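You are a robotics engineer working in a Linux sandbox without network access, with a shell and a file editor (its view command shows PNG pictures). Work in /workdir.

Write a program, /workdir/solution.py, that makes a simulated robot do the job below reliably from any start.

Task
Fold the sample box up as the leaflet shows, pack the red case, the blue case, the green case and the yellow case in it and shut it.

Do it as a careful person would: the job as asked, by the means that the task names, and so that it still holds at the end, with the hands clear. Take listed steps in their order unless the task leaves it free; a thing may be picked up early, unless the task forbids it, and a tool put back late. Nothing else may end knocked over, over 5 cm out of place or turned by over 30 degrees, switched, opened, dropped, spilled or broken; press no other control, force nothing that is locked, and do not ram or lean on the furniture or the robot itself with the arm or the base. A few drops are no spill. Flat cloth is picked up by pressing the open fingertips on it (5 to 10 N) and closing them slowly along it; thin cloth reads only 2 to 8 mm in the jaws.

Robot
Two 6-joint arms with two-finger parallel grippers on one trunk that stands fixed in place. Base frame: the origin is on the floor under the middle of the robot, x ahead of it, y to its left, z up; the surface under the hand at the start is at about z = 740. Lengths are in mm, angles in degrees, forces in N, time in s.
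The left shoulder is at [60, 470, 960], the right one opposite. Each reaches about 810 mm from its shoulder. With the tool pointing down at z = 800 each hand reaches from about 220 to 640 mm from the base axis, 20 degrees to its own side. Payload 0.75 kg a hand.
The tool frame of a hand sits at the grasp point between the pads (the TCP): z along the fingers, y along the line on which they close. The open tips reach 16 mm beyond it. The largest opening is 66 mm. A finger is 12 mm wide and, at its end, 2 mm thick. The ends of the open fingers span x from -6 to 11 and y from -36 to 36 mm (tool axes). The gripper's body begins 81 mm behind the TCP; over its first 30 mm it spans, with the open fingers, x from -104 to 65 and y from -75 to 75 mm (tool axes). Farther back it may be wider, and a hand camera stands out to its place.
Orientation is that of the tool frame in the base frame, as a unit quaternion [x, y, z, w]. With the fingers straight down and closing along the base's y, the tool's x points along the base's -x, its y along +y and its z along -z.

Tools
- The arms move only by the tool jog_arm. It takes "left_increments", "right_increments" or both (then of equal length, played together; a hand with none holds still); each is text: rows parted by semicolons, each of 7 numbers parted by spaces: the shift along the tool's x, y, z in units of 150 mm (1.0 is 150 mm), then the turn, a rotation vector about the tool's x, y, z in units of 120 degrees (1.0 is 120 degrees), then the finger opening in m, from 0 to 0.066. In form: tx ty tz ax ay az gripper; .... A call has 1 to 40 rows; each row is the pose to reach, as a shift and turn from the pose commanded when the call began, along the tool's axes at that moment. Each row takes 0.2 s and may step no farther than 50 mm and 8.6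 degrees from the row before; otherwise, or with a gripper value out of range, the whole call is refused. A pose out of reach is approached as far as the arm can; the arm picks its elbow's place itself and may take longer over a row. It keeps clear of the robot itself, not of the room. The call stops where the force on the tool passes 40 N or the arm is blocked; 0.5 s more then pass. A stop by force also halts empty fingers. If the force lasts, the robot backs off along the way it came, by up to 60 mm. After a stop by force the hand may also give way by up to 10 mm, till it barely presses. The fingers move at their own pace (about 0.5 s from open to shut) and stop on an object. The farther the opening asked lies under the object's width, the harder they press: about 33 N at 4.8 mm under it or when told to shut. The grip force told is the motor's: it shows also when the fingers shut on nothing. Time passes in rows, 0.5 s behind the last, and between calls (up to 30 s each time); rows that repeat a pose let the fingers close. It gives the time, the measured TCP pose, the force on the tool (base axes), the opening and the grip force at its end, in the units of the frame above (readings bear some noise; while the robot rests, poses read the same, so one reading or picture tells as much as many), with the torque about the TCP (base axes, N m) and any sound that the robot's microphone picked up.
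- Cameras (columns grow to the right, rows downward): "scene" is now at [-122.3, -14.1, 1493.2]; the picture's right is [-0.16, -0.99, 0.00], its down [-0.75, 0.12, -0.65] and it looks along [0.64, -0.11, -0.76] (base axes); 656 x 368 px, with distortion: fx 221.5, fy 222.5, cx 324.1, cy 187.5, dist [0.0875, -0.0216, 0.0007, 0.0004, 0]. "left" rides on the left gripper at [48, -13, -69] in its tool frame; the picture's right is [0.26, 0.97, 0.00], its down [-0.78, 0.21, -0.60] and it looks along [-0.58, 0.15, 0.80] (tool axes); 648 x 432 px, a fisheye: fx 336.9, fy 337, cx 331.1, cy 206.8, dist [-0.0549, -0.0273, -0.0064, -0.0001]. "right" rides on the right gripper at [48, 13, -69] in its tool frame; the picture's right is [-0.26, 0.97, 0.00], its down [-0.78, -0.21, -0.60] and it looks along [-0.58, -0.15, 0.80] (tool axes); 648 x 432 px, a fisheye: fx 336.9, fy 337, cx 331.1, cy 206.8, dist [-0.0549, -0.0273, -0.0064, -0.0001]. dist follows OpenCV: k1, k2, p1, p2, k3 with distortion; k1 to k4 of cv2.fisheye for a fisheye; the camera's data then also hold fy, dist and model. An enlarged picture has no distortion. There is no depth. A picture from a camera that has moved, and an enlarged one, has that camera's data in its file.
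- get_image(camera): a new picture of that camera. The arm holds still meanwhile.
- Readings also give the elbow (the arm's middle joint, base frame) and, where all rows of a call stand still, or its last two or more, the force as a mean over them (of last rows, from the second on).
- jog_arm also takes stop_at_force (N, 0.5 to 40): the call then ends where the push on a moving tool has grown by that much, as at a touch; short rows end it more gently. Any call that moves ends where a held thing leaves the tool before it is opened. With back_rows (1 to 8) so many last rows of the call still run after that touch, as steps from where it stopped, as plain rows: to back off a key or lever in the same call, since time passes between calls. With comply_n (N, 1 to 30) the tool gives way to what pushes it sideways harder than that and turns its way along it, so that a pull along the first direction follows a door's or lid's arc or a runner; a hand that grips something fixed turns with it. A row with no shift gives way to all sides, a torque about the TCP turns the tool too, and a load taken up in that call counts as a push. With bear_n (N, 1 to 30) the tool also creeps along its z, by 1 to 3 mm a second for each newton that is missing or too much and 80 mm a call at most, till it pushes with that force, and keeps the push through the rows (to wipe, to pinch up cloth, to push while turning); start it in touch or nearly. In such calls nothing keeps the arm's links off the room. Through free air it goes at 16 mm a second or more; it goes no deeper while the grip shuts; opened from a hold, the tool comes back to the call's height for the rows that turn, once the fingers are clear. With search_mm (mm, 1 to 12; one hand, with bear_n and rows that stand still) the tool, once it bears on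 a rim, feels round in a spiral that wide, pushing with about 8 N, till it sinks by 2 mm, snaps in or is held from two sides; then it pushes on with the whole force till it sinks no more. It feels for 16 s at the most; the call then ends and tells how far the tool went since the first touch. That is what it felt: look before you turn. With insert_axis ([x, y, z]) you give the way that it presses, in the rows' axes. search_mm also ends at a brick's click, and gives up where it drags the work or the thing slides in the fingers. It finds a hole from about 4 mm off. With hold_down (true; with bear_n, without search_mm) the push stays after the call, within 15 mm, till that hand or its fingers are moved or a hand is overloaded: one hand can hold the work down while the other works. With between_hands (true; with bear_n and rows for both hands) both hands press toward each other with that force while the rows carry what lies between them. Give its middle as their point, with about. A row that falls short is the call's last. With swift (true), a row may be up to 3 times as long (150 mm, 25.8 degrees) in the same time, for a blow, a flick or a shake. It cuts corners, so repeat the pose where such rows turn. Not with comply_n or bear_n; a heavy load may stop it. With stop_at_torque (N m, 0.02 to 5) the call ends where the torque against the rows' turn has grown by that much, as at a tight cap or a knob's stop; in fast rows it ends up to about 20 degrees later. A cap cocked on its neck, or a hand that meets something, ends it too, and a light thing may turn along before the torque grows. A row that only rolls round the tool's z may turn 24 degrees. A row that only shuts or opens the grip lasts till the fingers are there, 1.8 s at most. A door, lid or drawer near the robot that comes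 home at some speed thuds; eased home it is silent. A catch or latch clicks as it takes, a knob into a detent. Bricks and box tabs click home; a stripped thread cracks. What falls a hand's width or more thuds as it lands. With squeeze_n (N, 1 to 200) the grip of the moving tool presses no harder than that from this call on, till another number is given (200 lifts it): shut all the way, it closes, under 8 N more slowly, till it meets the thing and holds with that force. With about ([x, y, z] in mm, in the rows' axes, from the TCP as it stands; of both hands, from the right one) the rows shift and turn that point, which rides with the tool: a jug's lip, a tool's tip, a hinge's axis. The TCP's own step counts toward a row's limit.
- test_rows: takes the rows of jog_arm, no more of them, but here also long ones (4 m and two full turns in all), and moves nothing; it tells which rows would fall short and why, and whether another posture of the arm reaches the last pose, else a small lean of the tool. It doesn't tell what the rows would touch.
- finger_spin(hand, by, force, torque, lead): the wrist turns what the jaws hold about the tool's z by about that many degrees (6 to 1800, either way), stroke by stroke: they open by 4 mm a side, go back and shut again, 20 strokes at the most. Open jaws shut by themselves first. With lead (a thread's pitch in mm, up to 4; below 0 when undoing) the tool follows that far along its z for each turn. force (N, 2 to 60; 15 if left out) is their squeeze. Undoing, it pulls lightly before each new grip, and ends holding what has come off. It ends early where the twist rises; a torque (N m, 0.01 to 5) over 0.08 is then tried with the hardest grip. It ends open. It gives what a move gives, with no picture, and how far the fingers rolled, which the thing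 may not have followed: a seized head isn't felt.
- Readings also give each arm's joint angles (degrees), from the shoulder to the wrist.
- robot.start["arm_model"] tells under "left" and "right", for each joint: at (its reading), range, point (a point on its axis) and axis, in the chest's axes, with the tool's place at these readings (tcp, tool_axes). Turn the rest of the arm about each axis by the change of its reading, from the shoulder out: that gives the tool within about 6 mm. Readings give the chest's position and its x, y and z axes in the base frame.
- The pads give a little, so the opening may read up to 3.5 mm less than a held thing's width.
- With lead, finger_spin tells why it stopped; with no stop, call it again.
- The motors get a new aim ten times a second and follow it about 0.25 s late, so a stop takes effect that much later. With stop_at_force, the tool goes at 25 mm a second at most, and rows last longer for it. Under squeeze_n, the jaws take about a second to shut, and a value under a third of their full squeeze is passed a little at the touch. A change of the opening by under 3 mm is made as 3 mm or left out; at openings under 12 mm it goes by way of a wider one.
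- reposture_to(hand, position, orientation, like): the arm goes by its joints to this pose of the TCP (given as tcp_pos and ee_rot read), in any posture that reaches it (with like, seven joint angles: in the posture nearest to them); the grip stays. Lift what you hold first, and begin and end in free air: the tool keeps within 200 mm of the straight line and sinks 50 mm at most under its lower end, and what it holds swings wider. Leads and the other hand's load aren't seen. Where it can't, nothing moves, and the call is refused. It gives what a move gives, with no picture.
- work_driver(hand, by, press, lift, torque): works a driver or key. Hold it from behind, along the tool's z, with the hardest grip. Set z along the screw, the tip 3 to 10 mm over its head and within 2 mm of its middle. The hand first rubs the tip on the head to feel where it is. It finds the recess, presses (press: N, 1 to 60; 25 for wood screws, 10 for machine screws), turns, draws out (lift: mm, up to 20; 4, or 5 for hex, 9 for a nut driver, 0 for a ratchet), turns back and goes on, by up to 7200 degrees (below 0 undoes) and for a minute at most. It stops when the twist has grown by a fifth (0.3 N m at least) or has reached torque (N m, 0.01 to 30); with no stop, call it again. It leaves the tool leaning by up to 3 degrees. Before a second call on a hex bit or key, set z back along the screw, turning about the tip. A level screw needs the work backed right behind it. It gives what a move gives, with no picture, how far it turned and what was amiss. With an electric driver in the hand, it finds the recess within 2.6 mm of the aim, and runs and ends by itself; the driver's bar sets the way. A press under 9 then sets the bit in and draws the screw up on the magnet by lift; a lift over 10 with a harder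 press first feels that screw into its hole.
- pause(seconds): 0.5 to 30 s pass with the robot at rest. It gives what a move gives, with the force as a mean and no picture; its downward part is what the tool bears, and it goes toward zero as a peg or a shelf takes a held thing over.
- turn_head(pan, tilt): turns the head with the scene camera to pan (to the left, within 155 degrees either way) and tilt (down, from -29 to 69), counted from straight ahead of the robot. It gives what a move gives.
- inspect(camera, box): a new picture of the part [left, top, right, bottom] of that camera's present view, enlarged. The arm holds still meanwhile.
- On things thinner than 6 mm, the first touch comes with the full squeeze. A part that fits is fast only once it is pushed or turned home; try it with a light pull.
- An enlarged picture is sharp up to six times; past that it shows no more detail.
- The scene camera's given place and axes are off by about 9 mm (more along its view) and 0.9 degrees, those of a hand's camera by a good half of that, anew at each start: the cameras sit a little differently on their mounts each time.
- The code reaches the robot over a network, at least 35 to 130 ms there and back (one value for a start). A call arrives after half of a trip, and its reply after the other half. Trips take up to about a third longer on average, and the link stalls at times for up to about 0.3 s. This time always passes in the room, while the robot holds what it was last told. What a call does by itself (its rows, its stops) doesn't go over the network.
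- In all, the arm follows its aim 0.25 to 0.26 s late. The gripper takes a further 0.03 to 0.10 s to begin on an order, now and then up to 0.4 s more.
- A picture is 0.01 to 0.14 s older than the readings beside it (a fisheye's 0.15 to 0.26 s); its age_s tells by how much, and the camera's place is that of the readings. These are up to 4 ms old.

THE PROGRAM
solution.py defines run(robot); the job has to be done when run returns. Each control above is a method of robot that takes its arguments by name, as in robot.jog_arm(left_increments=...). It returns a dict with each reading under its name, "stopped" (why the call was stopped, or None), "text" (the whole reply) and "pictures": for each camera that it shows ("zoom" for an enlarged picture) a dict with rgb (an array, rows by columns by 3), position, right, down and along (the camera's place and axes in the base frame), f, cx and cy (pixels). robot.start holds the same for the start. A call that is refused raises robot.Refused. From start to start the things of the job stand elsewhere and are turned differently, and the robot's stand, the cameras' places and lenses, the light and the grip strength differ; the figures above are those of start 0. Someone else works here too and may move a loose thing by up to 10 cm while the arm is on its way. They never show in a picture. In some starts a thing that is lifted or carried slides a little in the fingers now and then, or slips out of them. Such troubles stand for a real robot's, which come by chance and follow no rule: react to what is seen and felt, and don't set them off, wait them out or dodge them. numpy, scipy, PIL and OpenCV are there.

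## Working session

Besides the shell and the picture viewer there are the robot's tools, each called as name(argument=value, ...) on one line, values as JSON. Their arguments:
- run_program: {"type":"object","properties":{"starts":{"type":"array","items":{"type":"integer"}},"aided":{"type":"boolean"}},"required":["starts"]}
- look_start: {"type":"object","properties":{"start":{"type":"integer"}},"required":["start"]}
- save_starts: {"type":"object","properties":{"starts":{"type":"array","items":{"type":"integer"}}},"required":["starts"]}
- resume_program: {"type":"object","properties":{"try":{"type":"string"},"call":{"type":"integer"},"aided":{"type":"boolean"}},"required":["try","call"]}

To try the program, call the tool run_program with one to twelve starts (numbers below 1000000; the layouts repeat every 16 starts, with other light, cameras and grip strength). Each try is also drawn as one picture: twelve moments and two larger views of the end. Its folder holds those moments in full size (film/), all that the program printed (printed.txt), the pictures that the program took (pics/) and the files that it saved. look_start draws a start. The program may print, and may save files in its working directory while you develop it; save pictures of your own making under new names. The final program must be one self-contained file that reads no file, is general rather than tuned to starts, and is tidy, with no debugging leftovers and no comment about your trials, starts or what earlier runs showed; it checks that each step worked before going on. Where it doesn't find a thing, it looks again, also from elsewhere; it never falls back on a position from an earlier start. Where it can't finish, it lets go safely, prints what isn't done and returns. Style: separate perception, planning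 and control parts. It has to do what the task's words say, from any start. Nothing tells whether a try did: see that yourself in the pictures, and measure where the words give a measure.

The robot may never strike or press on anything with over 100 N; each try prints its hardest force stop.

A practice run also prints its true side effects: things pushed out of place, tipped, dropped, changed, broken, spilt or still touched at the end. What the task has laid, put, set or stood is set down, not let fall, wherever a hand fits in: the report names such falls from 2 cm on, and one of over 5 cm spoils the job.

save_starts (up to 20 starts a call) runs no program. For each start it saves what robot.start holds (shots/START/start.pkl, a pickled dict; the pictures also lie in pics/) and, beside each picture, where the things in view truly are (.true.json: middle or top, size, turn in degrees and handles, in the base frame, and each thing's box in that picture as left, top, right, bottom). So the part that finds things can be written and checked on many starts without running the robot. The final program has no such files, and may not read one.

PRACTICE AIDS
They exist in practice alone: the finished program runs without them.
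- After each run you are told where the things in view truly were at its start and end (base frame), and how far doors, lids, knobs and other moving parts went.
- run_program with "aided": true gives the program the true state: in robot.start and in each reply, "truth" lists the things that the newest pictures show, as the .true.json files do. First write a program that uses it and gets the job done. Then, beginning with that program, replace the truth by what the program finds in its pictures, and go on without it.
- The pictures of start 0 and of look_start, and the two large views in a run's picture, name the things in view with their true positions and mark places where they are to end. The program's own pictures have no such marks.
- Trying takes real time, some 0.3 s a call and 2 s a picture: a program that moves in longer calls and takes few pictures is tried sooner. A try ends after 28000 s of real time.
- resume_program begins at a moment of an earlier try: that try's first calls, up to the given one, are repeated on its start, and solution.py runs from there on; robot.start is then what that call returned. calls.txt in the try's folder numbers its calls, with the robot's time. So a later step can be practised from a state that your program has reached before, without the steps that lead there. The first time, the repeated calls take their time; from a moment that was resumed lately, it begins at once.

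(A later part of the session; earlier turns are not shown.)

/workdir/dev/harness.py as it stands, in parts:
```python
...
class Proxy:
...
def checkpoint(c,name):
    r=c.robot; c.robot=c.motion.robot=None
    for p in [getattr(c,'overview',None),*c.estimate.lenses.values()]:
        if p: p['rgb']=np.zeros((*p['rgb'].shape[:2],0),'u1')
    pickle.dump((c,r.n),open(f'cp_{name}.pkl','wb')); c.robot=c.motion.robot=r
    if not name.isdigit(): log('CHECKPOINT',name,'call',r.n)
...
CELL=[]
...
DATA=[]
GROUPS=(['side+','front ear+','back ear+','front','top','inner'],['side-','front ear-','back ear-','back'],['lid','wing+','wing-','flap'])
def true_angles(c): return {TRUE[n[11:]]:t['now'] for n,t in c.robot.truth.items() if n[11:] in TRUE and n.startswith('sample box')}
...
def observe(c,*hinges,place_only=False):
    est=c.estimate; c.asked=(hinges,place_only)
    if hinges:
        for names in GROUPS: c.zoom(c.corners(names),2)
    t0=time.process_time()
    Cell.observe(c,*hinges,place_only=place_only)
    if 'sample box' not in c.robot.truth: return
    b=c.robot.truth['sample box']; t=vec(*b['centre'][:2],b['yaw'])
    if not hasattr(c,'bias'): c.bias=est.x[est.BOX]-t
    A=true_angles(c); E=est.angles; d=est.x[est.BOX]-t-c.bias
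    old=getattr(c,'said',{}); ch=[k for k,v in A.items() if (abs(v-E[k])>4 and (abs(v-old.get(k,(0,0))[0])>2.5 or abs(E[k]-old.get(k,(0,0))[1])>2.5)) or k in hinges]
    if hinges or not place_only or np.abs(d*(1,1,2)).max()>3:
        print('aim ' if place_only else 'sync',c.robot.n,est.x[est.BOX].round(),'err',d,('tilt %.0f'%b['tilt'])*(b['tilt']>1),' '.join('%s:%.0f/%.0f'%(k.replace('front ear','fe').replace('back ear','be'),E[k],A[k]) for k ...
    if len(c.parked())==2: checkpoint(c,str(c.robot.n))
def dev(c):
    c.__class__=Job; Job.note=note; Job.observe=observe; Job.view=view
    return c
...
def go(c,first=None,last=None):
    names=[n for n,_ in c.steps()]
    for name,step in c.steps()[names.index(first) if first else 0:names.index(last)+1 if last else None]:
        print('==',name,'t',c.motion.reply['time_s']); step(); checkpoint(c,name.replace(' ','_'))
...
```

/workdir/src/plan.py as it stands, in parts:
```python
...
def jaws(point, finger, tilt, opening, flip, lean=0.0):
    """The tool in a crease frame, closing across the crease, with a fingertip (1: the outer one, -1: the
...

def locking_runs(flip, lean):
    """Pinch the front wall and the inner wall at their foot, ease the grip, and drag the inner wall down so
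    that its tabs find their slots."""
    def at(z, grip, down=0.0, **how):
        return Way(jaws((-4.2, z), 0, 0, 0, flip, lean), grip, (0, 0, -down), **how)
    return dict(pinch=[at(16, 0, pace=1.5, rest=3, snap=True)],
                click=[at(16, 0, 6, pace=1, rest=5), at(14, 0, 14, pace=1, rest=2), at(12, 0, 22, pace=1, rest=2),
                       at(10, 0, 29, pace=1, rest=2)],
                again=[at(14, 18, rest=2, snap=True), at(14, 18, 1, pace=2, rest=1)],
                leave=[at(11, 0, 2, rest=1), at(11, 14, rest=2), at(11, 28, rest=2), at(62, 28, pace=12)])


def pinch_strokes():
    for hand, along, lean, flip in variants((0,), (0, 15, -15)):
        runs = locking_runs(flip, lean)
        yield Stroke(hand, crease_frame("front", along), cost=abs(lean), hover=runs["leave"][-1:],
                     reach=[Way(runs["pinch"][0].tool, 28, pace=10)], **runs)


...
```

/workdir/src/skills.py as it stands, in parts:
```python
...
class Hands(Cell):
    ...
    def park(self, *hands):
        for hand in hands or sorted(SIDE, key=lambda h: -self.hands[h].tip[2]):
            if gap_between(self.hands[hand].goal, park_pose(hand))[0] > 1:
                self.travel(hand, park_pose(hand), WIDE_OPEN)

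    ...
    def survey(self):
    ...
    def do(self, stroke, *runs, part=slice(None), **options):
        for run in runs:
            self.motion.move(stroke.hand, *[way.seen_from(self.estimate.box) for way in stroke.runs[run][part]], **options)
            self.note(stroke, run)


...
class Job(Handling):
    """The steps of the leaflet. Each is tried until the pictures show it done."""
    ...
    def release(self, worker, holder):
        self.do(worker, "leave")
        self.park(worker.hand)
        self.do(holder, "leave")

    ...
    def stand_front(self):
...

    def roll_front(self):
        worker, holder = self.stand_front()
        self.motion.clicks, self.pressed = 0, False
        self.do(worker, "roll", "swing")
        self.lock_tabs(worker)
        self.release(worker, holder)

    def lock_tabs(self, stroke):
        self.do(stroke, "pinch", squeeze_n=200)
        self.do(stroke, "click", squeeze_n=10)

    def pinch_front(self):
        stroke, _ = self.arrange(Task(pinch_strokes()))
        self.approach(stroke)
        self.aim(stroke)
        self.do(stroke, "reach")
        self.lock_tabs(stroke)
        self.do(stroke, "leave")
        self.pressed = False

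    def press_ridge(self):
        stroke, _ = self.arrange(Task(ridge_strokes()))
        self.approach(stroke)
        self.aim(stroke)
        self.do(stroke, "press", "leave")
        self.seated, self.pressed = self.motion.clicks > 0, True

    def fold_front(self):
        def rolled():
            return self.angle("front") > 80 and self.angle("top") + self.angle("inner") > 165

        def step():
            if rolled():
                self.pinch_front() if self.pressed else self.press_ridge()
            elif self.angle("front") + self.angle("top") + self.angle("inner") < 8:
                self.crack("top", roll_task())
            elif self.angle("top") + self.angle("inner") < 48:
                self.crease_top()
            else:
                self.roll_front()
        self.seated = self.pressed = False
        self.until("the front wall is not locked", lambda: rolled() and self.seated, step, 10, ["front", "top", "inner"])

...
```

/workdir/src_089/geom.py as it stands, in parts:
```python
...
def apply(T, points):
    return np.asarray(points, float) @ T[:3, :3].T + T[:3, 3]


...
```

```bash
cd /workdir; grep -E "^   [lr] (pinch|click|swing|roll|press .*click)|^sync.*front|STOP" runs/090_start2/out.txt runs/090_start7/out.txt runs/090_start4/out.txt runs/090_start5/out.txt | cut -c6-220 | grep -v "w [0-4]\.[0-9] .*pinch" | head -90
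```

```text
090_start2/out.txt:   STOP stopped in row 5 (left hand): the force on the tool passed its limit at 40 N (the readings are from after the stop); the commanded pose is now the measured one
090_start2/out.txt:sync [378. -18.  14.] err [ 1.1 -0.6  0.3]  front:-1/-0 top:6/6 inner:6/4
090_start2/out.txt:   l pinch tip [-1.3 -1.6  4.7] off [-1.2 -1.6 -0.7] F [ 1.6 -1.1  0. ] w 2.0 25.4  
090_start2/out.txt:sync [376. -17.  15.] err [ 1.2 -0.4  0.4]  side-:80/90 front:50/48 top:64/50 inner:1/17
090_start2/out.txt:   l pinch tip [-1.5  0.8  7.3] off [-1.4  0.8  1.9] F [ 1.3 -3.  -0.3] w 2.0 32.6  
090_start2/out.txt:   r roll tip [-13.    1.2  17.3] off [-2.8  1.2  3.6] F [ 5.1 -4.7  7.9] w 27.5 3.9  
090_start2/out.txt:   r swing tip [-9.6  1.4 16.2] off [-4.7  1.4  2. ] F [-3.4  2.2 -2.5] w 20.0 27.1  
090_start2/out.txt:   r pinch tip [-4.5  1.8 17.9] off [-0.3  1.8  1.9] F [-2.8  3.5 -1.3] w 8.2 25.9  
090_start2/out.txt:   r click tip [-4.1  1.2  7.8] off [ 0.1  1.2 -4.2] F [-0.7  1.5 14.7] w 9.2 10.2 click, click 
090_start2/out.txt:sync [373. -16.  15.] err [ 0.2 -0.2 -0.1]  fe-:83/90 front:92/89 top:88/82 inner:91/97 fe+:83/90
090_start2/out.txt:sync [373. -16.  15.] err [ 0.2 -1.2 -0.1]  front:90/89 top:91/88 inner:86/91
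090_start2/out.txt:   l pinch tip [ 7.7 -2.1 17.2] off [ 0.7 -2.1 -1.5] F [3.9 1.8 1.3] w 1.8 32.5  
090_start7/out.txt:sync [345. -45.   4.] err [-0.3 -0.9  0.4]  front:-0/-0 top:7/6 inner:7/7
090_start7/out.txt:   l pinch tip [ 0.  -0.7  6.9] off [ 0.1 -0.7  1.5] F [ 2.1 -0.6 -0.3] w 1.9 32.6  
090_start7/out.txt:sync [345. -42.   4.] err [0.7 0.2 0.2]  front:50/49 top:63/56 inner:4/12 side-:82/90
090_start7/out.txt:   l pinch tip [-0.9 -1.8  6.4] off [-0.9 -1.8  1. ] F [ 1.6 -1.9 -0.2] w 2.2 16.5  
090_start7/out.txt:   r roll tip [-12.4   1.3  16.7] off [-2.2  1.3  3. ] F [ 4.1 -1.6  6.7] w 27.0 3.2  
090_start7/out.txt:   r swing tip [-9.8  1.4 15.8] off [-5.   1.4  1.5] F [-1.6  2.2 -2. ] w 21.1 30.1  
090_start7/out.txt:   r pinch tip [-5.   1.9 17.6] off [-0.8  1.9  1.6] F [-1.8  2.9 -1.5] w 8.4 24.4  
090_start7/out.txt:   r click tip [-4.8  1.7 17. ] off [-0.6  1.7  5. ] F [ 2.6 -0.7 22.6] w 8.4 24.4  
090_start7/out.txt:sync [344. -40.   4.] err [-0.3  0.4  0.3]  front:90/90 top:84/77 inner:95/102 fe+:82/90
090_start7/out.txt:   r press tip [ -0.6 -73.4  47.2] off [-0.6 -1.3 -0.7] F [ 1.3  0.7 21.7] w 21.6 0.1 click, click 
090_start7/out.txt:sync [344. -40.   4.] err [0.2 1.  0.5]  fe-:83/90 front:90/89 top:98/90 inner:80/90
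090_start7/out.txt:   l pinch tip [ 7.3 -0.7 16.9] off [-0.9 -0.7 -1.4] F [2.1 2.  2.3] w 1.9 33.4  
090_start4/out.txt:sync [371. -14.   3.] err [ 1.5  3.1 -1. ]  front:0/-0 top:2/11 inner:9/-1
090_start4/out.txt:   l pinch tip [-0.5  0.7  3.8] off [-0.5  0.7 -1.7] F [ 2.9 -2.  -0.3] w 2.2 16.4  
090_start4/out.txt:sync [368. -11.   3.] err [ 1.3  4.1 -0.3]  front:48/48 top:42/46 inner:8/6 side-:80/88
090_start4/out.txt:   l pinch tip [-1.7 -0.4  6.7] off [-1.6 -0.4  1.3] F [ 3.2 -2.6 -1.3] w 2.2 15.7  
090_start4/out.txt:   r roll tip [-14.3  -1.2  16.4] off [-4.1 -1.2  2.7] F [ 1.2 -0.6  1.2] w 27.4 3.2  
090_start4/out.txt:   r swing tip [-9.8  1.4 22.4] off [-5.   1.4  8.2] F [-3.9  0.8 -1.1] w 20.2 22.7  
090_start4/out.txt:   r pinch tip [-7.6  0.6 25.5] off [-3.4  0.6  9.5] F [-3.1  1.8 -1.5] w 15.6 18.0  
090_start4/out.txt:   r click tip [-6.4 -0.7 19.7] off [-2.2 -0.7  7.7] F [-1.  -0.2 19.5] w 16.3 11.4  
090_start4/out.txt:sync [373. -19.   3.] err [ 1.7  4.1 -0.3]  front:49/50 top:63/57 inner:40/46
090_start4/out.txt:   l pinch tip [  9.  -13.4  42.1] off [  9.1 -13.4  36.7] F [ 1.7 -1.1 -1.3] w 2.4 14.0  
090_start4/out.txt:   r roll tip [-18.9   2.9  42.8] off [-8.7  2.9 29.1] F [ 14.9 -13.1  29.6] w 34.7 24.5  
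090_start4/out.txt:   r swing tip [-17.8   3.2  43.2] off [-13.    3.2  29. ] F [-1.6 -1.7 14.5] w 30.4 28.1  
090_start4/out.txt:   r pinch tip [-7.9  6.  44.4] off [-3.7  6.  28.4] F [ 6.3 -4.8 17.4] w 6.1 28.0  
090_start4/out.txt:   STOP stopped in row 12 (right hand): the force on the tool passed its limit at 41 N (the readings are from after the stop); the commanded pose is now the measured one
090_start4/out.txt:sync [380. -11.   3.] err [ 1.8  3.8 -0.3]  front:51/52 top:64/57 inner:36/42
090_start4/out.txt:   l pinch tip [-1.5 -1.5  5.6] off [-1.4 -1.5  0.2] F [ 0.4 -1.6 -0.6] w 2.2 16.0  
090_start4/out.txt:   r roll tip [-20.5   2.1  37. ] off [-10.3   2.1  23.3] F [ 13.8 -11.3  27.6] w 34.7 25.0  
090_start4/out.txt:   r swing tip [-20.2   2.5  38.3] off [-15.4   2.5  24.1] F [-3.1 -2.1 13.8] w 34.0 23.4  
090_start4/out.txt:   r pinch tip [-16.1   2.6  39.9] off [-11.9   2.6  23.9] F [ 1.3 -2.4 14.6] w 25.3 27.7  
090_start4/out.txt:   STOP stopped in row 14 (right hand): the force on the tool passed its limit at 40 N (the readings are from after the stop); the commanded pose is now the measured one
090_start4/out.txt:sync [381.  -5.   3.] err [ 1.7  3.9 -0.5]  front:52/53 top:54/57 inner:54/49
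090_start4/out.txt:   l pinch tip [-3.2 -0.9  5.3] off [-3.1 -0.9 -0.1] F [-0.2 -0.4 -0.2] w 2.2 15.6  
090_start4/out.txt:   r roll tip [-19.9   1.9  39.2] off [-9.8  1.9 25.4] F [ 12.  -11.1  27.9] w 33.0 16.8  
090_start4/out.txt:   r swing tip [-19.7   2.1  40.7] off [-14.9   2.1  26.4] F [-2.6 -2.6 13.1] w 31.8 23.9  
090_start4/out.txt:   r pinch tip [-15.8   2.3  41.8] off [-11.6   2.3  25.8] F [-0.5 -2.1 14.1] w 23.8 28.1  
090_start4/out.txt:   STOP stopped in row 14 (right hand): the force on the tool passed its limit at 42 N (the readings are from after the stop); the commanded pose is now the measured one
090_start4/out.txt:sync [384.  -2.   3.] err [ 0.4  3.6 -0.3]  front:52/53 top:57/57 inner:49/49
090_start4/out.txt:   l pinch tip [-0.   0.   3.3] off [ 0.   0.  -2.1] F [ 1.  -1.6  1.7] w 1.9 27.4  
090_start4/out.txt:   r roll tip [-20.    0.3  38.9] off [-9.8  0.3 25.1] F [ 12.8 -10.6  26.3] w 34.2 24.2  
090_start4/out.txt:   r swing tip [-20.1   0.7  40.2] off [-15.3   0.7  25.9] F [-1.7 -2.6 15.3] w 33.7 23.1  
090_start4/out.txt:   r pinch tip [-15.8   0.8  42. ] off [-11.6   0.8  26. ] F [ 2.  -5.2 17.3] w 24.8 27.9  
090_start4/out.txt:   STOP stopped in row 14 (right hand): the force on the tool passed its limit at 43 N (the readings are from after the stop); the commanded pose is now the measured one
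090_start4/out.txt:sync [385.   4.   2.] err [ 1.7  4.7 -1.1]  front:51/53 top:62/56 inner:43/49 fe+:86/82 fe-:88/82
090_start4/out.txt:   l pinch tip [ 0.9 -0.1  6. ] off [ 0.9 -0.1  0.6] F [ 3.1 -2.7 -0.1] w 2.2 16.3  
090_start4/out.txt:   r roll tip [-17.4   1.7  41. ] off [-7.2  1.7 27.3] F [ 15.4 -11.4  29. ] w 33.5 16.8  
090_start4/out.txt:   r swing tip [-17.    1.8  42.5] off [-12.2   1.8  28.3] F [ 1.1 -3.4 15.1] w 32.1 24.3  
090_start4/out.txt:   r pinch tip [-13.    2.5  43.4] off [-8.8  2.5 27.4] F [ 4.8 -5.6 18.5] w 23.6 27.9  
090_start4/out.txt:   STOP stopped in row 14 (right hand): the force on the tool passed its limit at 41 N (the readings are from after the stop); the commanded pose is now the measured one
090_start4/out.txt:sync [384.   7.   3.] err [-0.4  3.8 -0.4]  front:52/53 top:61/56 inner:44/49
090_start4/out.txt:   l pinch tip [-0.9 -0.2  4.7] off [-0.8 -0.2 -0.7] F [ 0.9 -1.2 -0.3] w 2.2 14.2  
090_start4/out.txt:   r roll tip [-20.2   0.6  35.4] off [-10.    0.6  21.7] F [11.6 -7.9 22.7] w 39.3 23.5  
090_start4/out.txt:   r swing tip [-20.6   0.9  37.2] off [-15.8   0.9  23. ] F [-2.6 -2.5 12.1] w 39.4 24.3  
090_start4/out.txt:   r pinch tip [-16.    1.1  39.1] off [-11.8   1.1  23.1] F [ 0.5 -1.3 13.2] w 29.6 28.0  
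090_start4/out.txt:   r click tip [-16.2   1.6  38.8] off [-12.    1.6  26.8] F [ 6.1 -8.1 34.8] w 30.9 11.2  
090_start4/out.txt:sync [381.  10.   3.] err [ 1.1  3.8 -0.3]  front:51/53 top:58/52 inner:47/51
090_start4/out.txt:   l pinch tip [-1.3  1.2  6.3] off [-1.3  1.2  0.9] F [ 2.2 -0.9  0.1] w 2.2 13.9  
090_start4/out.txt:   r roll tip [-12.2  -2.6  11.7] off [-2.  -2.6 -2. ] F [ 3.8 -3.4  3.2] w 27.5 1.6  
090_start4/out.txt:   r swing tip [-3.9 -1.7 11.5] off [ 0.9 -1.7 -2.8] F [-2.4  1.2 -2.4] w 11.2 5.1  
090_start4/out.txt:   r pinch tip [-3.8 -1.8 12.1] off [ 0.4 -1.8 -3.9] F [-2.3  1.  -2.2] w 8.2 27.5  
090_start4/out.txt:   r click tip [-3.5 -1.8  5. ] off [ 0.7 -1.8 -7. ] F [-4.1  1.6 11.1] w 9.0 9.8  
090_start4/out.txt:sync [378.  10.   3.] err [-0.5  3.4 -0.4]  front:87/90 top:76/77 inner:103/102
090_start5/out.txt:sync [366. -46.  10.] err [ 1.5  1.2 -0. ]  inner:6/5 top:3/4 front:0/-0
090_start5/out.txt:   l pinch tip [1.  0.3 4.3] off [ 1.1  0.3 -1.1] F [ 2.8 -3.8  0.3] w 2.1 33.1  
090_start5/out.txt:sync [367. -45.  10.] err [ 1.2  1.3 -0.3]  inner:22/26 top:47/45 front:48/47
090_start5/out.txt:   l pinch tip [0.7 0.2 6. ] off [0.7 0.2 0.6] F [ 1.5 -1.6  0. ] w 2.1 19.9  
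090_start5/out.txt:   r roll tip [-12.8  -0.9  15.3] off [-2.6 -0.9  1.6] F [ 3.1 -3.8  5.8] w 27.3 2.6  
090_start5/out.txt:   r swing tip [-7.5 -0.4 15.5] off [-2.7 -0.4  1.3] F [-2.3  1.8 -2.5] w 16.5 21.4  
090_start5/out.txt:   r pinch tip [-4.7 -0.1 16.4] off [-0.5 -0.1  0.4] F [-2.1  4.1 -2. ] w 8.1 32.0  
090_start5/out.txt:   r click tip [-4.4 -0.7 10.4] off [-0.2 -0.7 -1.6] F [-3.  2. 14.] w 9.0 9.5  
090_start5/out.txt:sync [368. -45.  10.] err [ 0.8  1.3 -0. ]  inner:57/61 top:58/54 front:51/52
090_start5/out.txt:   l pinch tip [-1.5  1.6  4.7] off [-1.4  1.6 -0.7] F [ 1.7 -0.9 -0.3] w 1.8 33.1  
090_start5/out.txt:   r roll tip [-17.5   1.7  32.4] off [-7.3  1.7 18.7] F [  9.3 -11.9  26.1] w 33.3 19.3  
090_start5/out.txt:   r swing tip [-15.2   1.8  32.6] off [-10.4   1.8  18.4] F [-1.9 -3.6 12.9] w 30.3 23.7  
090_start5/out.txt:   r pinch tip [-11.6   2.1  34.3] off [-7.4  2.1 18.3] F [ 1.6 -3.6 13.9] w 21.9 32.6  
090_start5/out.txt:   r click tip [-4.3 -5.9  0.9] off [ -0.1  -5.9 -11.1] F [-2.7  1.2  9.2] w 10.8 10.4  
090_start5/out.txt:sync [367. -45.  11.] err [ 0.4  1.3 -0.6]  inner:68/65 top:43/46 front:53/52
```

```bash
cd /workdir; cat runs/095_start5/solution.py; cat runs/090_start4/out.txt | grep -E "^(sync|==)" | cut -c1-200 | head -40
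```

```text
import sys; sys.path.insert(0,'/workdir/dev')
from harness import *
@guarded
def run(robot):
    c=dev(restore(robot,'093_start5/cp_end.pkl'))
    w,h=again(c,roll_task(53,36,72))
    watch('front','top','inner')
    base=inverse(w.frame)@w.runs['pinch'][0].tool@pose(TIP)
    def at(z,tilt,grip,down=0,**how): return Way(pose((-4.2,0,z),ry(-tilt)@base[:3,:3])@pose(-TIP),grip,(0,0,-down),**how).seen_from(w.frame)
    def go(label,*ways,**o): w.runs[label]=list(ways); c.do(w,label,**o)
    for sq in (200,15):
        go('up',at(16,-7,18,pace=3,rest=2))
        go('pinch',at(16,-7,0,rest=4,snap=True),squeeze_n=sq)
        for t in (-2,3,8,13): go('tilt%d'%t,at(16,t,0,4,pace=3,rest=1))
        go('open',at(16,0,18,rest=2,snap=True))
== side+ t 53.7
sync [329. -94.   1.] err [-1.   3.8 -0.3]  side+:-0/0
sync [329. -94.   0.] err [ 0.4  3.8 -0.6]  side+:0/1
sync [327. -93.  -0.] err [-0.   4.2 -0.4]  side+:18/18
sync [324. -94.  -1.] err [-1.4  2.8 -1.2]  side+:81/82
== side- t 188.8
sync [402. -95.  -2.] err [ 0.1  2.5 -1. ]  
sync [403. -93.  -2.] err [ 0.1  2.4 -0.7]  side-:8/7
sync [403. -92.  -2.] err [ 0.1  2.9 -0.9]  side-:23/24
sync [403. -92.  -3.] err [ 0.3  3.5 -0.8]  side-:80/81
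== back ear+ t 350.7
sync [403. -92.  -3.] err [ 0.3  3.5 -0.8]  
sync [384. -29.   6.] err [ 1.   3.1 -0.3]  
sync [370. -16.   3.] err [ 2.4  3.6 -0.7]  
sync [369. -18.   3.] err [ 1.3  3.4 -0.9]  be+:93/92
== back ear- t 523.5
sync [369. -19.   3.] err [ 2.3  3.6 -1. ]  be-:92/92
== front ear+ t 577.8
sync [369. -18.   3.] err [ 1.9  3.3 -1.2]  fe+:81/81
== front ear- t 629.1
sync [368. -18.   3.] err [ 1.5  3.7 -1. ]  fe-:81/82
== front t 686.2
sync [371. -14.   3.] err [ 1.5  3.1 -1. ]  front:0/-0 top:2/11 inner:9/-1
sync [371. -14.   3.] err [ 1.5  3.1 -1. ]  top:5/11 inner:6/-1
sync [368. -11.   3.] err [ 1.3  4.1 -0.3]  front:48/48 top:42/46 inner:8/6 side-:80/88
sync [373. -19.   3.] err [ 1.7  4.1 -0.3]  front:49/50 top:63/57 inner:40/46
sync [380. -11.   3.] err [ 1.8  3.8 -0.3]  front:51/52 top:64/57 inner:36/42
sync [381.  -5.   3.] err [ 1.7  3.9 -0.5]  front:52/53 top:54/57 inner:54/49
sync [384.  -2.   3.] err [ 0.4  3.6 -0.3]  front:52/53 top:57/57 inner:49/49
sync [385.   4.   2.] err [ 1.7  4.7 -1.1]  front:51/53 top:62/56 inner:43/49 fe+:86/82 fe-:88/82
sync [384.   7.   3.] err [-0.4  3.8 -0.4]  front:52/53 top:61/56 inner:44/49
sync [381.  10.   3.] err [ 1.1  3.8 -0.3]  front:51/53 top:58/52 inner:47/51
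sync [378.  10.   3.] err [-0.5  3.4 -0.4]  front:87/90 top:76/77 inner:103/102
```

```bash
cd /workdir; python - <<'E'
import re
p='src/plan.py'; s=open(p).read()
a=s.index('def locking_runs'); b=s.index('def pinch_strokes')
s=s[:a]+'''def locking_runs(flip, lean):
    """Pinch the front wall and the inner wall at their foot and get the tabs into their slots: by dragging
    the inner wall down with the grip eased, or by rocking the hand so that the inner finger sinks."""
    def at(z, grip, down=0.0, tilt=0.0, **how):
        return Way(jaws((-4.2, z), 0, tilt, 0, flip, lean), grip, (0, 0, -down), **how)
    return dict(pinch=[at(16, 0, pace=1.5, rest=3, snap=True)],
                again=[at(14, 22, rest=2, snap=True), at(12, 22, 3, pace=2, rest=1), at(12, 0, 3, rest=4, snap=True)],
                drag=[at(16, 0, 6, pace=1, rest=5), at(14, 0, 14, pace=1, rest=2), at(12, 0, 22, pace=1, rest=2)],
                rock=[at(16, 18, 2, rest=2, snap=True), at(16, 18, tilt=-7, pace=3, rest=1), at(16, 0, tilt=-7, rest=4, snap=True),
                      at(16, 0, 4, -2, pace=3), at(16, 0, 4, 14, pace=3, rest=1)],
                leave=[at(14, 14, rest=2, snap=True), at(14, 28, rest=2), at(62, 28, pace=12)])


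'''+s[b:]
open(p,'w').write(s)
p='src/skills.py'; s=open(p).read()
a=s.index('    def roll_front'); b=s.index('    def pinch_front')
s=s[:a]+'''    def roll_front(self):
        worker, holder = self.stand_front()
        hand = self.hands[worker.hand]
        self.motion.clicks, self.pressed = 0, False
        self.do(worker, "roll")
        if hand.tip[2] - apply(hand.goal, TIP)[2] > 12:
            print("   roll stuck")
            self.do(worker, "back")
            self.park(worker.hand)
            self.do(holder, "leave")
            return
        self.do(worker, "swing")
        self.lock_tabs(worker)
        self.release(worker, holder)

    def lock_tabs(self, stroke):
        self.do(stroke, "pinch", squeeze_n=200)
        for _ in range(2):
            if self.hands[stroke.hand].width > 10.5:
                self.do(stroke, "again")
        self.do(stroke, "drag", squeeze_n=10)
        for _ in range(2):
            if not self.motion.clicks:
                self.do(stroke, "rock", squeeze_n=200)

'''+s[b:]
s=s.replace('step, 10, ["front", "top", "inner"])','step, 14, ["front", "top", "inner"])')
open(p,'w').write(s)
p='dev/harness.py'; s=open(p).read()
s=s.replace("or k in hinges]","or k in hinges or ('front' in hinges and ('side' in k or 'front ear' in k))]")
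s=s.replace("GROUPS=(['side+','front ear+','back ear+','front','top','inner'],['side-','front ear-','back ear-','back'],['lid','wing+','wing-','flap'])","GROUPS=(['side+','front ear+','back ear+'],['front','top','inner'],['side-','front ear-','back ear-'],['back','lid','wing+','wing-','flap'])")
open(p,'w').write(s)
E
cat > solution.py <<'E'
import sys; sys.path.insert(0,'/workdir/dev')
from harness import *
@guarded
def run(robot):
    c=dev(Job(Proxy(robot))); CELL.append(c); c.survey(); checkpoint(c,'survey'); go(c)
E
grep -n "GROUPS=" dev/harness.py; cp solution.py dev/full.py
```

```text
87:GROUPS=(['side+','front ear+','back ear+'],['front','top','inner'],['side-','front ear-','back ear-'],['back','lid','wing+','wing-','flap'])
```

run_program(starts=[4,5,9,11], aided=true)

```text
start 4: the program ran to its end; ended at 918 s after 525 calls; force stops 0; side effects: none; picture: runs/098_start4/film.png
truly, at the start (base frame, mm): sample box middle [324.0, -94.0, 741.0], turned 1.0 degrees; red case middle [441.0, -327.0, 749.0], turned -116.0 degrees; sample box inside top [324.0, -93.0, 743.0], turned 1.0 degrees; blue case middle [300.0, -313.0, 749.0], turned -54.0 degrees; green case middle [313.0, 262.0, 749.0], turned 141.0 degrees; yellow case middle [575.0, 270.0, 749.0], turned 176.0 degrees; sample box front wall middle [327.0, -194.0, 741.0], turned to -0.0 degrees (shut 90.0, open 0.0); sample box wall top middle [328.0, -219.0, 741.0], turned to -0.0 degrees (shut 90.0, open 0.0); sample box inner wall middle [328.0, -245.0, 741.0], turned to 0.0 degrees (shut 90.0, open 0.0); sample box right front ear middle [441.0, -193.0, 741.0], turned to -0.0 degrees (shut 90.0, open 0.0); sample box lid middle [319.0, 99.0, 741.0], turned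 to 0.0 degrees (shut 90.0, open 0.0); sample box right side middle [438.0, -91.0, 741.0], turned to 0.0 degrees (shut 90.0, open 0.0); sample box lid flap middle [317.0, 188.0, 741.0], turned to 0.0 degrees (shut 90.0, open 0.0); sample box right lid wing middle [423.0, 104.0, 741.0], turned to 0.0 degrees (shut 90.0, open 0.0); sample box left front ear middle [213.0, -199.0, 741.0], turned to -0.0 degrees (shut 90.0, open 0.0); sample box back wall middle [322.0, 5.0, 741.0], turned to -0.0 degrees (shut 90.0, open 0.0)
truly, at the end (base frame, mm): sample box middle [335.0, -20.0, 742.0], turned -2.0 degrees; red case middle [441.0, -327.0, 749.0], turned -116.0 degrees; sample box inside top [335.0, -18.0, 743.0], turned -2.0 degrees; blue case middle [300.0, -313.0, 749.0], turned -54.0 degrees; green case middle [374.0, 414.0, 749.0], turned 176.0 degrees; yellow case middle [575.0, 270.0, 749.0], turned 176.0 degrees; sample box lid flap middle [345.0, 263.0, 742.0], turned to 0.3 degrees (shut 90.0, open 0.0); sample box inner wall middle [329.0, -170.0, 747.0], turned to 4.4 degrees (shut 90.0, open 0.0); sample box left lid wing middle [238.0, 180.0, 742.0], turned to 0.5 degrees (shut 90.0, open 0.0); sample box lid middle [342.0, 173.0, 741.0], turned to 0.0 degrees (shut 90.0, open 0.0); sample box wall top middle [330.0, -145.0, 742.0], turned to 7.3 degrees (shut 90.0, open 0.0); sample box right lid wing middle [446.0, 172.0, 742.0], turned to 0.5 degrees (shut 90.0, open 0.0); sample box front wall middle [331.0, -119.0, 742.0], turned to -0.0 degrees (shut 90.0, open 0.0); sample box left front ear middle [265.0, -94.0, 768.0], turned to 82.5 degrees (shut 90.0, open 0.0); sample box right front ear middle [399.0, -100.0, 769.0], turned to 80.6 degrees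 (shut 90.0, open 0.0); sample box back wall middle [338.0, 79.0, 742.0], turned to -0.0 degrees (shut 90.0, open 0.0)
truly, parts that move: sample box front wall turns from 90 (shut) to 0 (open) degrees: -0 at the start, -0.2 to 0.3 on the way, -0 at the end; sample box wall top turns from 90 (shut) to 0 (open) degrees: -0 at the start, -0 to 25.6 on the way, 7.3 at the end; sample box inner wall turns from 90 (shut) to 0 (open) degrees: 0 at the start, -0.4 to 20.8 on the way, 4.4 at the end; sample box right front ear turns from 90 (shut) to 0 (open) degrees: -0 at the start, -27 to 138.2 on the way, 80.6 at the end; sample box lid turns from 90 (shut) to 0 (open) degrees: 0 at the start, -0.1 to 0.2 on the way, 0 at the end; sample box right side turns from 90 (shut) to 0 (open) degrees: 0 at the start, 0 to 145.8 on the way, 80 at the end; sample box lid flap turns from 90 (shut) to 0 (open) degrees: 0 at the start, 0 to 0.4 on the way, 0.3 at the end; sample box right lid wing turns from 90 (shut) to 0 (open) degrees: 0 at the start, 0 to 0.6 on the way, 0.5 at the end

start 5: the program ran to its end; ended at 641 s after 365 calls; force stops 0; side effects: none; picture: runs/098_start5/film.png
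truly, at the start (base frame, mm): sample box middle [351.0, -157.0, 741.0], turned 32.0 degrees; red case middle [304.0, -405.0, 749.0], turned 62.0 degrees; sample box inside top [350.0, -155.0, 743.0], turned 32.0 degrees; blue case middle [624.0, -335.0, 749.0], turned 89.0 degrees; green case middle [291.0, 227.0, 749.0], turned -54.0 degrees; yellow case middle [491.0, 348.0, 749.0], turned -16.0 degrees; sample box inner wall middle [431.0, -284.0, 741.0], turned to 0.0 degrees (shut 90.0, open 0.0); sample box wall top middle [417.0, -263.0, 741.0], turned to -0.0 degrees (shut 90.0, open 0.0); sample box front wall middle [404.0, -241.0, 741.0], turned to -0.0 degrees (shut 90.0, open 0.0); sample box left front ear middle [308.0, -303.0, 741.0], turned to -0.0 degrees (shut 90.0, open 0.0); sample box right front ear middle [502.0, -183.0, 741.0], turned to -0.0 degrees (shut 90.0, open 0.0); sample box right lid wing middle [336.0, 65.0, 741.0], turned to 0.0 degrees (shut 90.0, open 0.0); sample box lid middle [249.0, 7.0, 741.0], turned to -0.0 degrees (shut 90.0, open 0.0); sample box lid flap middle [202.0, 83.0, 741.0], turned to 0.0 degrees (shut 90.0, open 0.0); sample box right back ear middle [396.0, -13.0, 741.0], turned to 0.0 degrees (shut 90.0, open 0.0); sample box back wall middle [299.0, -72.0, 741.0], turned to -0.0 degrees (shut 90.0, open 0.0)
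truly, at the end (base frame, mm): sample box middle [351.0, -73.0, 742.0], turned 11.0 degrees; red case middle [304.0, -405.0, 749.0], turned 62.0 degrees; sample box inside top [351.0, -72.0, 743.0], turned 11.0 degrees; blue case middle [624.0, -335.0, 749.0], turned 89.0 degrees; green case middle [383.0, 397.0, 749.0], turned 0.0 degrees; yellow case middle [491.0, 348.0, 749.0], turned -16.0 degrees; sample box inner wall middle [380.0, -221.0, 747.0], turned to 5.7 degrees (shut 90.0, open 0.0); sample box lid flap middle [295.0, 204.0, 742.0], turned to 0.3 degrees (shut 90.0, open 0.0); sample box left front ear middle [302.0, -162.0, 767.0], turned to 81.7 degrees (shut 90.0, open 0.0); sample box wall top middle [376.0, -196.0, 742.0], turned to 5.7 degrees (shut 90.0, open 0.0); sample box front wall middle [370.0, -171.0, 742.0], turned to -0.0 degrees (shut 90.0, open 0.0); sample box right front ear middle [434.0, -136.0, 770.0], turned to 80.6 degrees (shut 90.0, open 0.0); sample box right lid wing middle [414.0, 139.0, 742.0], turned to 0.3 degrees (shut 90.0, open 0.0); sample box lid middle [313.0, 116.0, 741.0], turned to 0.0 degrees (shut 90.0, open 0.0); sample box left side middle [259.0, -92.0, 764.0], turned to 84.0 degrees (shut 90.0, open 0.0); sample box left lid wing middle [210.0, 98.0, 742.0], turned to 0.3 degrees (shut 90.0, open 0.0)
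truly, parts that move: sample box inner wall turns from 90 (shut) to 0 (open) degrees: 0 at the start, -0.2 to 23.3 on the way, 5.7 at the end; sample box wall top turns from 90 (shut) to 0 (open) degrees: -0 at the start, -0 to 23.1 on the way, 5.7 at the end; sample box front wall turns from 90 (shut) to 0 (open) degrees: -0 at the start, -0.2 to 0.8 on the way, -0 at the end; sample box left front ear turns from 90 (shut) to 0 (open) degrees: -0 at the start, -25 to 139.8 on the way, 81.7 at the end; sample box right front ear turns from 90 (shut) to 0 (open) degrees: -0 at the start, -8.9 to 138.3 on the way, 80.6 at the end; sample box right lid wing turns from 90 (shut) to 0 (open) degrees: 0 at the start, 0 to 0.4 on the way, 0.3 at the end; sample box lid turns from 90 (shut) to 0 (open) degrees: -0 at the start, -0.2 to 0.3 on the way, 0 at the end; sample box lid flap turns from 90 (shut) to 0 (open) degrees: 0 at the start, 0 to 0.4 on the way, 0.3 at the end

start 9: the program ran to its end; ended at 830 s after 468 calls; force stops 0; side effects: none; picture: runs/098_start9/film.png
truly, at the start (base frame, mm): sample box middle [451.0, 26.0, 741.0], turned 5.0 degrees; red case middle [479.0, -271.0, 749.0], turned -61.0 degrees; sample box inside top [451.0, 28.0, 743.0], turned 5.0 degrees; blue case middle [523.0, -348.0, 749.0], turned -63.0 degrees; green case middle [418.0, 445.0, 749.0], turned 20.0 degrees; yellow case middle [337.0, 381.0, 749.0], turned -50.0 degrees; sample box left back ear middle [330.0, 116.0, 741.0], turned to 0.0 degrees (shut 90.0, open 0.0); sample box left lid wing middle [332.0, 214.0, 741.0], turned to 0.0 degrees (shut 90.0, open 0.0); sample box back wall middle [443.0, 125.0, 741.0], turned to -0.0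 degrees (shut 90.0, open 0.0); sample box left front ear middle [345.0, -84.0, 741.0], turned to -0.0 degrees (shut 90.0, open 0.0); sample box left side middle [337.0, 17.0, 741.0], turned to 0.0 degrees (shut 90.0, open 0.0); sample box lid middle [436.0, 219.0, 741.0], turned to 0.0 degrees (shut 90.0, open 0.0); sample box lid flap middle [429.0, 308.0, 741.0], turned to 0.0 degrees (shut 90.0, open 0.0); sample box front wall middle [459.0, -73.0, 741.0], turned to -0.0 degrees (shut 90.0, open 0.0); sample box wall top middle [461.0, -98.0, 741.0], turned to -0.0 degrees (shut 90.0, open 0.0); sample box inner wall middle [463.0, -124.0, 741.0], turned to 0.0 degrees (shut 90.0, open 0.0)
truly, at the end (base frame, mm): sample box middle [358.0, -28.0, 742.0], turned 2.0 degrees; red case middle [479.0, -271.0, 749.0], turned -61.0 degrees; sample box inside top [358.0, -27.0, 743.0], turned 2.0 degrees; blue case middle [523.0, -348.0, 749.0], turned -63.0 degrees; green case middle [418.0, 445.0, 749.0], turned 20.0 degrees; yellow case middle [337.0, 381.0, 749.0], turned -50.0 degrees; sample box lid flap middle [347.0, 254.0, 742.0], turned to 0.2 degrees (shut 90.0, open 0.0); sample box inner wall middle [364.0, -178.0, 746.0], turned to 0.8 degrees (shut 90.0, open 0.0); sample box lid middle [351.0, 165.0, 741.0], turned to 0.0 degrees (shut 90.0, open 0.0); sample box left lid wing middle [247.0, 164.0, 742.0], turned to 0.4 degrees (shut 90.0, open 0.0); sample box wall top middle [363.0, -153.0, 742.0], turned to 9.3 degrees (shut 90.0, open 0.0); sample box right lid wing middle [455.0, 172.0, 742.0], turned to 0.3 degrees (shut 90.0, open 0.0); sample box left front ear middle [294.0, -108.0, 769.0], turned to 81.8 degrees (shut 90.0, open 0.0);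 sample box front wall middle [362.0, -127.0, 742.0], turned to -0.0 degrees (shut 90.0, open 0.0); sample box right front ear middle [431.0, -103.0, 770.0], turned to 81.5 degrees (shut 90.0, open 0.0); sample box back wall middle [355.0, 71.0, 742.0], turned to -0.0 degrees (shut 90.0, open 0.0)
truly, parts that move: sample box left back ear turns from 90 (shut) to 0 (open) degrees: 0 at the start, -15.4 to 154 on the way, 90.4 at the end; sample box left lid wing turns from 90 (shut) to 0 (open) degrees: 0 at the start, 0 to 0.4 on the way, 0.4 at the end; sample box back wall turns from 90 (shut) to 0 (open) degrees: -0 at the start, -0.7 to -0 on the way, -0 at the end; sample box left front ear turns from 90 (shut) to 0 (open) degrees: -0 at the start, -15 to 140 on the way, 81.8 at the end; sample box left side turns from 90 (shut) to 0 (open) degrees: 0 at the start, 0 to 143.3 on the way, 80.1 at the end; sample box lid turns from 90 (shut) to 0 (open) degrees: 0 at the start, 0 to 0.2 on the way, 0 at the end; sample box lid flap turns from 90 (shut) to 0 (open) degrees: 0 at the start, 0 to 0.3 on the way, 0.2 at the end; sample box front wall turns from 90 (shut) to 0 (open) degrees: -0 at the start, -0.2 to 0.5 on the way, -0 at the end

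start 11: the program ran to its end; ended at 672 s after 379 calls; force stops 0; side effects: none; picture: runs/098_start11/film.png
truly, at the start (base frame, mm): sample box middle [347.0, -36.0, 741.0], turned 10.0 degrees; red case middle [458.0, -371.0, 749.0], turned 8.0 degrees; sample box inside top [347.0, -34.0, 743.0], turned 10.0 degrees; blue case middle [447.0, -263.0, 749.0], turned 149.0 degrees; green case middle [378.0, 417.0, 749.0], turned -119.0 degrees; yellow case middle [435.0, 279.0, 749.0], turned 129.0 degrees; sample box right lid wing middle [415.0, 176.0, 741.0], turned to 0.0 degrees (shut 90.0, open 0.0); sample box right back ear middle [442.0, 81.0, 741.0], turned to 0.0 degrees (shut 90.0, open 0.0); sample box lid middle [313.0, 154.0, 741.0], turned to 0.0 degrees (shut 90.0, open 0.0); sample box back wall middle [329.0, 62.0, 741.0], turned to -0.0 degrees (shut 90.0, open 0.0); sample box leaflet middle [631.0, 119.0, 873.0], turned -80.0 degrees; sample box inner wall middle [374.0, -184.0, 741.0], turned to 0.0 degrees (shut 90.0, open 0.0); sample box wall top middle [369.0, -159.0, 741.0], turned to -0.0 degrees (shut 90.0, open 0.0); sample box right side middle [459.0, -16.0, 741.0], turned to 0.0 degrees (shut 90.0, open 0.0); sample box lid flap middle [297.0, 242.0, 741.0], turned to 0.0 degrees (shut 90.0, open 0.0); sample box front wall middle [365.0, -134.0, 741.0], turned to -0.0 degrees (shut 90.0, open 0.0)
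truly, at the end (base frame, mm): sample box middle [355.0, -23.0, 742.0], turned 4.0 degrees; red case middle [458.0, -371.0, 749.0], turned 8.0 degrees; sample box inside top [355.0, -22.0, 743.0], turned 4.0 degrees; blue case middle [447.0, -263.0, 749.0], turned 149.0 degrees; green case middle [378.0, 417.0, 749.0], turned -119.0 degrees; yellow case middle [376.0, 521.0, 749.0], turned -179.0 degrees; sample box lid flap middle [335.0, 259.0, 742.0], turned to 0.3 degrees (shut 90.0, open 0.0); sample box inner wall middle [366.0, -173.0, 747.0], turned to 0.3 degrees (shut 90.0, open 0.0); sample box lid middle [341.0, 169.0, 742.0], turned to 0.0 degrees (shut 90.0, open 0.0); sample box left lid wing middle [237.0, 165.0, 742.0], turned to 0.3 degrees (shut 90.0, open 0.0); sample box wall top middle [365.0, -148.0, 742.0], turned to 10.1 degrees (shut 90.0, open 0.0); sample box right lid wing middle [445.0, 180.0, 742.0], turned to 0.2 degrees (shut 90.0, open 0.0); sample box left front ear middle [293.0, -105.0, 769.0], turned to 82.2 degrees (shut 90.0, open 0.0); sample box front wall middle [363.0, -122.0, 742.0], turned to -0.0 degrees (shut 90.0, open 0.0); sample box right front ear middle [429.0, -96.0, 769.0], turned to 80.1 degrees (shut 90.0, open 0.0); sample box back wall middle [348.0, 76.0, 742.0], turned to -0.0 degrees (shut 90.0, open 0.0)
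truly, parts that move: sample box right lid wing turns from 90 (shut) to 0 (open) degrees: 0 at the start, 0 to 0.3 on the way, 0.2 at the end; sample box right back ear turns from 90 (shut) to 0 (open) degrees: 0 at the start, -25.8 to 154.8 on the way, 90.7 at the end; sample box lid turns from 90 (shut) to 0 (open) degrees: 0 at the start, -0.2 to 0.3 on the way, 0 at the end; sample box back wall turns from 90 (shut) to 0 (open) degrees: -0 at the start, -0.7 to 0.2 on the way, -0 at the end; sample box inner wall turns from 90 (shut) to 0 (open) degrees: 0 at the start, 0 to 15 on the way, 0.3 at the end; sample box wall top turns from 90 (shut) to 0 (open) degrees: -0 at the start, -0 to 30.7 on the way, 10.1 at the end; sample box right side turns from 90 (shut) to 0 (open) degrees: 0 at the start, 0 to 145.5 on the way, 78.9 at the end; sample box lid flap turns from 90 (shut) to 0 (open) degrees: 0 at the start, 0 to 0.4 on the way, 0.3 at the end
```

```bash
cd /workdir; for s in 4 5 9 11; do echo == $s; grep -E "^(sync|==)" runs/098_start$s/out.txt | cut -c1-160 | head -12; tail -22 runs/098_start$s/out.txt | cut -c1-200; done | head -120
```

```text
== 4
== side+ t 54.0
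sync 48 [330. -93.   1.] err [ 0.6  1.  -1.5]  side+:0/0
sync 68 [327. -93.   0.] err [-0.4  1.  -1.1]  side+:0/0
sync 87 [326. -93.  -0.] err [ 0.8  1.6 -1.7]  side+:5/5
sync 107 [323. -93.  -1.] err [-0.1  0.2 -1.8]  side+:21/20
sync 138 [321. -93.  -1.] err [-1.9  0.2 -1.3]  fe+:0/-11 side+:85/86 be+:0/-11
== side- t 220.8
sync 169 [402. -94.  -1.] err [-1.3  1.  -1.2]  
sync 189 [404. -93.  -0.] err [-1.   0.1 -1.6]  side-:22/21
sync 219 [410. -95.  -4.] err [-0.4 -0.1 -1.4]  side-:47/46
sync 251 [413. -95.  -7.] err [ 0.8 -0.9 -2.2]  side-:49/50
sync 284 [413. -96.  -8.] err [-0.3 -0.3 -1.8]  side-:70/70
  File "/workdir/src/skills.py", line 434, in fold_front
    self.until("the front wall is not locked", lambda: rolled() and self.seated, step, 14, ["front", "top", "inner"])
    ~~~~~~~~~~^^^^^^^^^^^^^^^^^^^^^^^^^^^^^^^^^^^^^^^^^^^^^^^^^^^^^^^^^^^^^^^^^^^^^^^^^^^^^^^^^^^^^^^^^^^^^^^^^^^^^^^
  File "/workdir/src/skills.py", line 303, in until
    step()
    ~~~~^^
  File "/workdir/src/skills.py", line 430, in step
    self.crease_top()
    ~~~~~~~~~~~~~~~^^
  File "/workdir/src/skills.py", line 372, in crease_top
    worker, holder = self.stand_front()
                     ~~~~~~~~~~~~~~~~^^
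  File "/workdir/src/skills.py", line 364, in stand_front
    worker, holder = self.arrange(roll_task(*sprung) if sprung[0] > 20 else roll_task())
                     ~~~~~~~~~~~~^^^^^^^^^^^^^^^^^^^^^^^^^^^^^^^^^^^^^^^^^^^^^^^^^^^^^^^
  File "/workdir/src/skills.py", line 281, in arrange
    target = find_place(task, later, box, angles, room, self.first_yaw)
  File "/workdir/src/plan.py", line 527, in find_place
    raise Failed("there is no place where the hands reach the box")
geom.Failed: there is no place where the hands reach the box

CHECKPOINT end call 525
== 5
== side+ t 55.2
sync 51 [ 342. -157.   32.] err [ 0.2  0.7 -0.2]  side+:17/17
sync 85 [ 332. -160.   29.] err [-2.4 -0.3  0.2]  side+:81/82
== side- t 138.4
sync 113 [ 392. -156.   14.] err [-0.8 -0.8 -0. ]  
sync 132 [ 392. -154.   14.] err [-0.8  0.1 -0.2]  side-:20/20
sync 163 [ 403. -148.   18.] err [-0.1  0.3  0.3]  side-:79/79
sync 192 [ 404. -148.   18.] err [-0.6  0.7 -0.6]  fe-:0/-10 side-:86/87 be-:0/-10
== back ear+ t 320.0
sync 209 [ 404. -149.   18.] err [-0.6 -0.1 -0.6]  
sync 240 [348. -67.  12.] err [-0.2  0.2  0.2]  
sync 264 [348. -67.  12.] err [-0.2  0.2  0.2]  be+:89/89
  File "/workdir/src/skills.py", line 434, in fold_front
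    self.until("the front wall is not locked", lambda: rolled() and self.seated, step, 14, ["front", "top", "inner"])
    ~~~~~~~~~~^^^^^^^^^^^^^^^^^^^^^^^^^^^^^^^^^^^^^^^^^^^^^^^^^^^^^^^^^^^^^^^^^^^^^^^^^^^^^^^^^^^^^^^^^^^^^^^^^^^^^^^
  File "/workdir/src/skills.py", line 303, in until
    step()
    ~~~~^^
  File "/workdir/src/skills.py", line 430, in step
    self.crease_top()
    ~~~~~~~~~~~~~~~^^
  File "/workdir/src/skills.py", line 372, in crease_top
    worker, holder = self.stand_front()
                     ~~~~~~~~~~~~~~~~^^
  File "/workdir/src/skills.py", line 364, in stand_front
    worker, holder = self.arrange(roll_task(*sprung) if sprung[0] > 20 else roll_task())
                     ~~~~~~~~~~~~^^^^^^^^^^^^^^^^^^^^^^^^^^^^^^^^^^^^^^^^^^^^^^^^^^^^^^^
  File "/workdir/src/skills.py", line 281, in arrange
    target = find_place(task, later, box, angles, room, self.first_yaw)
  File "/workdir/src/plan.py", line 527, in find_place
    raise Failed("there is no place where the hands reach the box")
geom.Failed: there is no place where the hands reach the box

CHECKPOINT end call 365
== 9
== side+ t 52.4
sync 57 [380. -25.  -0.] err [ 1.  -0.   0.4]  
sync 84 [362. -42.   1.] err [0.1 0.7 1.1]  
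sync 103 [359. -42.  -1.] err [-0.3  0.7  1. ]  side+:1/1
sync 119 [357. -42.  -2.] err [1.9 0.7 0.8]  side+:17/18
sync 151 [347. -43.  -5.] err [-0.1  0.5  0.3]  side+:80/81
== side- t 247.2
sync 182 [373. -49.  -2.] err [-0.2  0.2  0.9]  
sync 210 [380. -50.   1.] err [0.6 0.9 0.5]  
sync 229 [380. -48.   1.] err [0.6 0.4 0.2]  side-:0/0
sync 248 [380. -47.   1.] err [ 0.6 -0.1  0.2]  side-:2/0
sync 267 [380. -46.   1.] err [ 0.6 -0.   0.2]  side-:6/7
  File "/workdir/src/skills.py", line 434, in fold_front
    self.until("the front wall is not locked", lambda: rolled() and self.seated, step, 14, ["front", "top", "inner"])
    ~~~~~~~~~~^^^^^^^^^^^^^^^^^^^^^^^^^^^^^^^^^^^^^^^^^^^^^^^^^^^^^^^^^^^^^^^^^^^^^^^^^^^^^^^^^^^^^^^^^^^^^^^^^^^^^^^
  File "/workdir/src/skills.py", line 303, in until
    step()
    ~~~~^^
  File "/workdir/src/skills.py", line 430, in step
    self.crease_top()
    ~~~~~~~~~~~~~~~^^
  File "/workdir/src/skills.py", line 372, in crease_top
    worker, holder = self.stand_front()
                     ~~~~~~~~~~~~~~~~^^
  File "/workdir/src/skills.py", line 364, in stand_front
    worker, holder = self.arrange(roll_task(*sprung) if sprung[0] > 20 else roll_task())
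                     ~~~~~~~~~~~~^^^^^^^^^^^^^^^^^^^^^^^^^^^^^^^^^^^^^^^^^^^^^^^^^^^^^^^
  File "/workdir/src/skills.py", line 281, in arrange
    target = find_place(task, later, box, angles, room, self.first_yaw)
  File "/workdir/src/plan.py", line 527, in find_place
    raise Failed("there is no place where the hands reach the box")
geom.Failed: there is no place where the hands reach the box

CHECKPOINT end call 468
== 11
== side+ t 52.7
sync 50 [346. -38.  10.] err [ 0.5  0.  -0.4]  side+:1/0
sync 70 [343. -39.   9.] err [ 0.5 -0.5  0.1]  side+:0/1
sync 90 [340. -41.   9.] err [-0.5 -1.  -0.5]  side+:19/19
sync 119 [338. -41.   7.] err [ 0.4 -0.7 -0.8]  be+:0/-10 side+:84/85 fe+:0/-10
== side- t 193.9
sync 137 [338. -41.   7.] err [ 0.4 -0.3 -0.7]  
sync 163 [386. -35.   4.] err [-0.  -1.2 -0.5]  
sync 185 [386. -33.   4.] err [-0.6  0.  -0.5]  side-:19/19
sync 219 [388. -32.   4.] err [ 0.6 -0.6 -0.3]  side-:82/84
== back ear+ t 362.1
sync 249 [356. -25.   4.] err [ 0.1  0.  -0.3]  
  File "/workdir/src/skills.py", line 434, in fold_front
    self.until("the front wall is not locked", lambda: rolled() and self.seated, step, 14, ["front", "top", "inner"])
```

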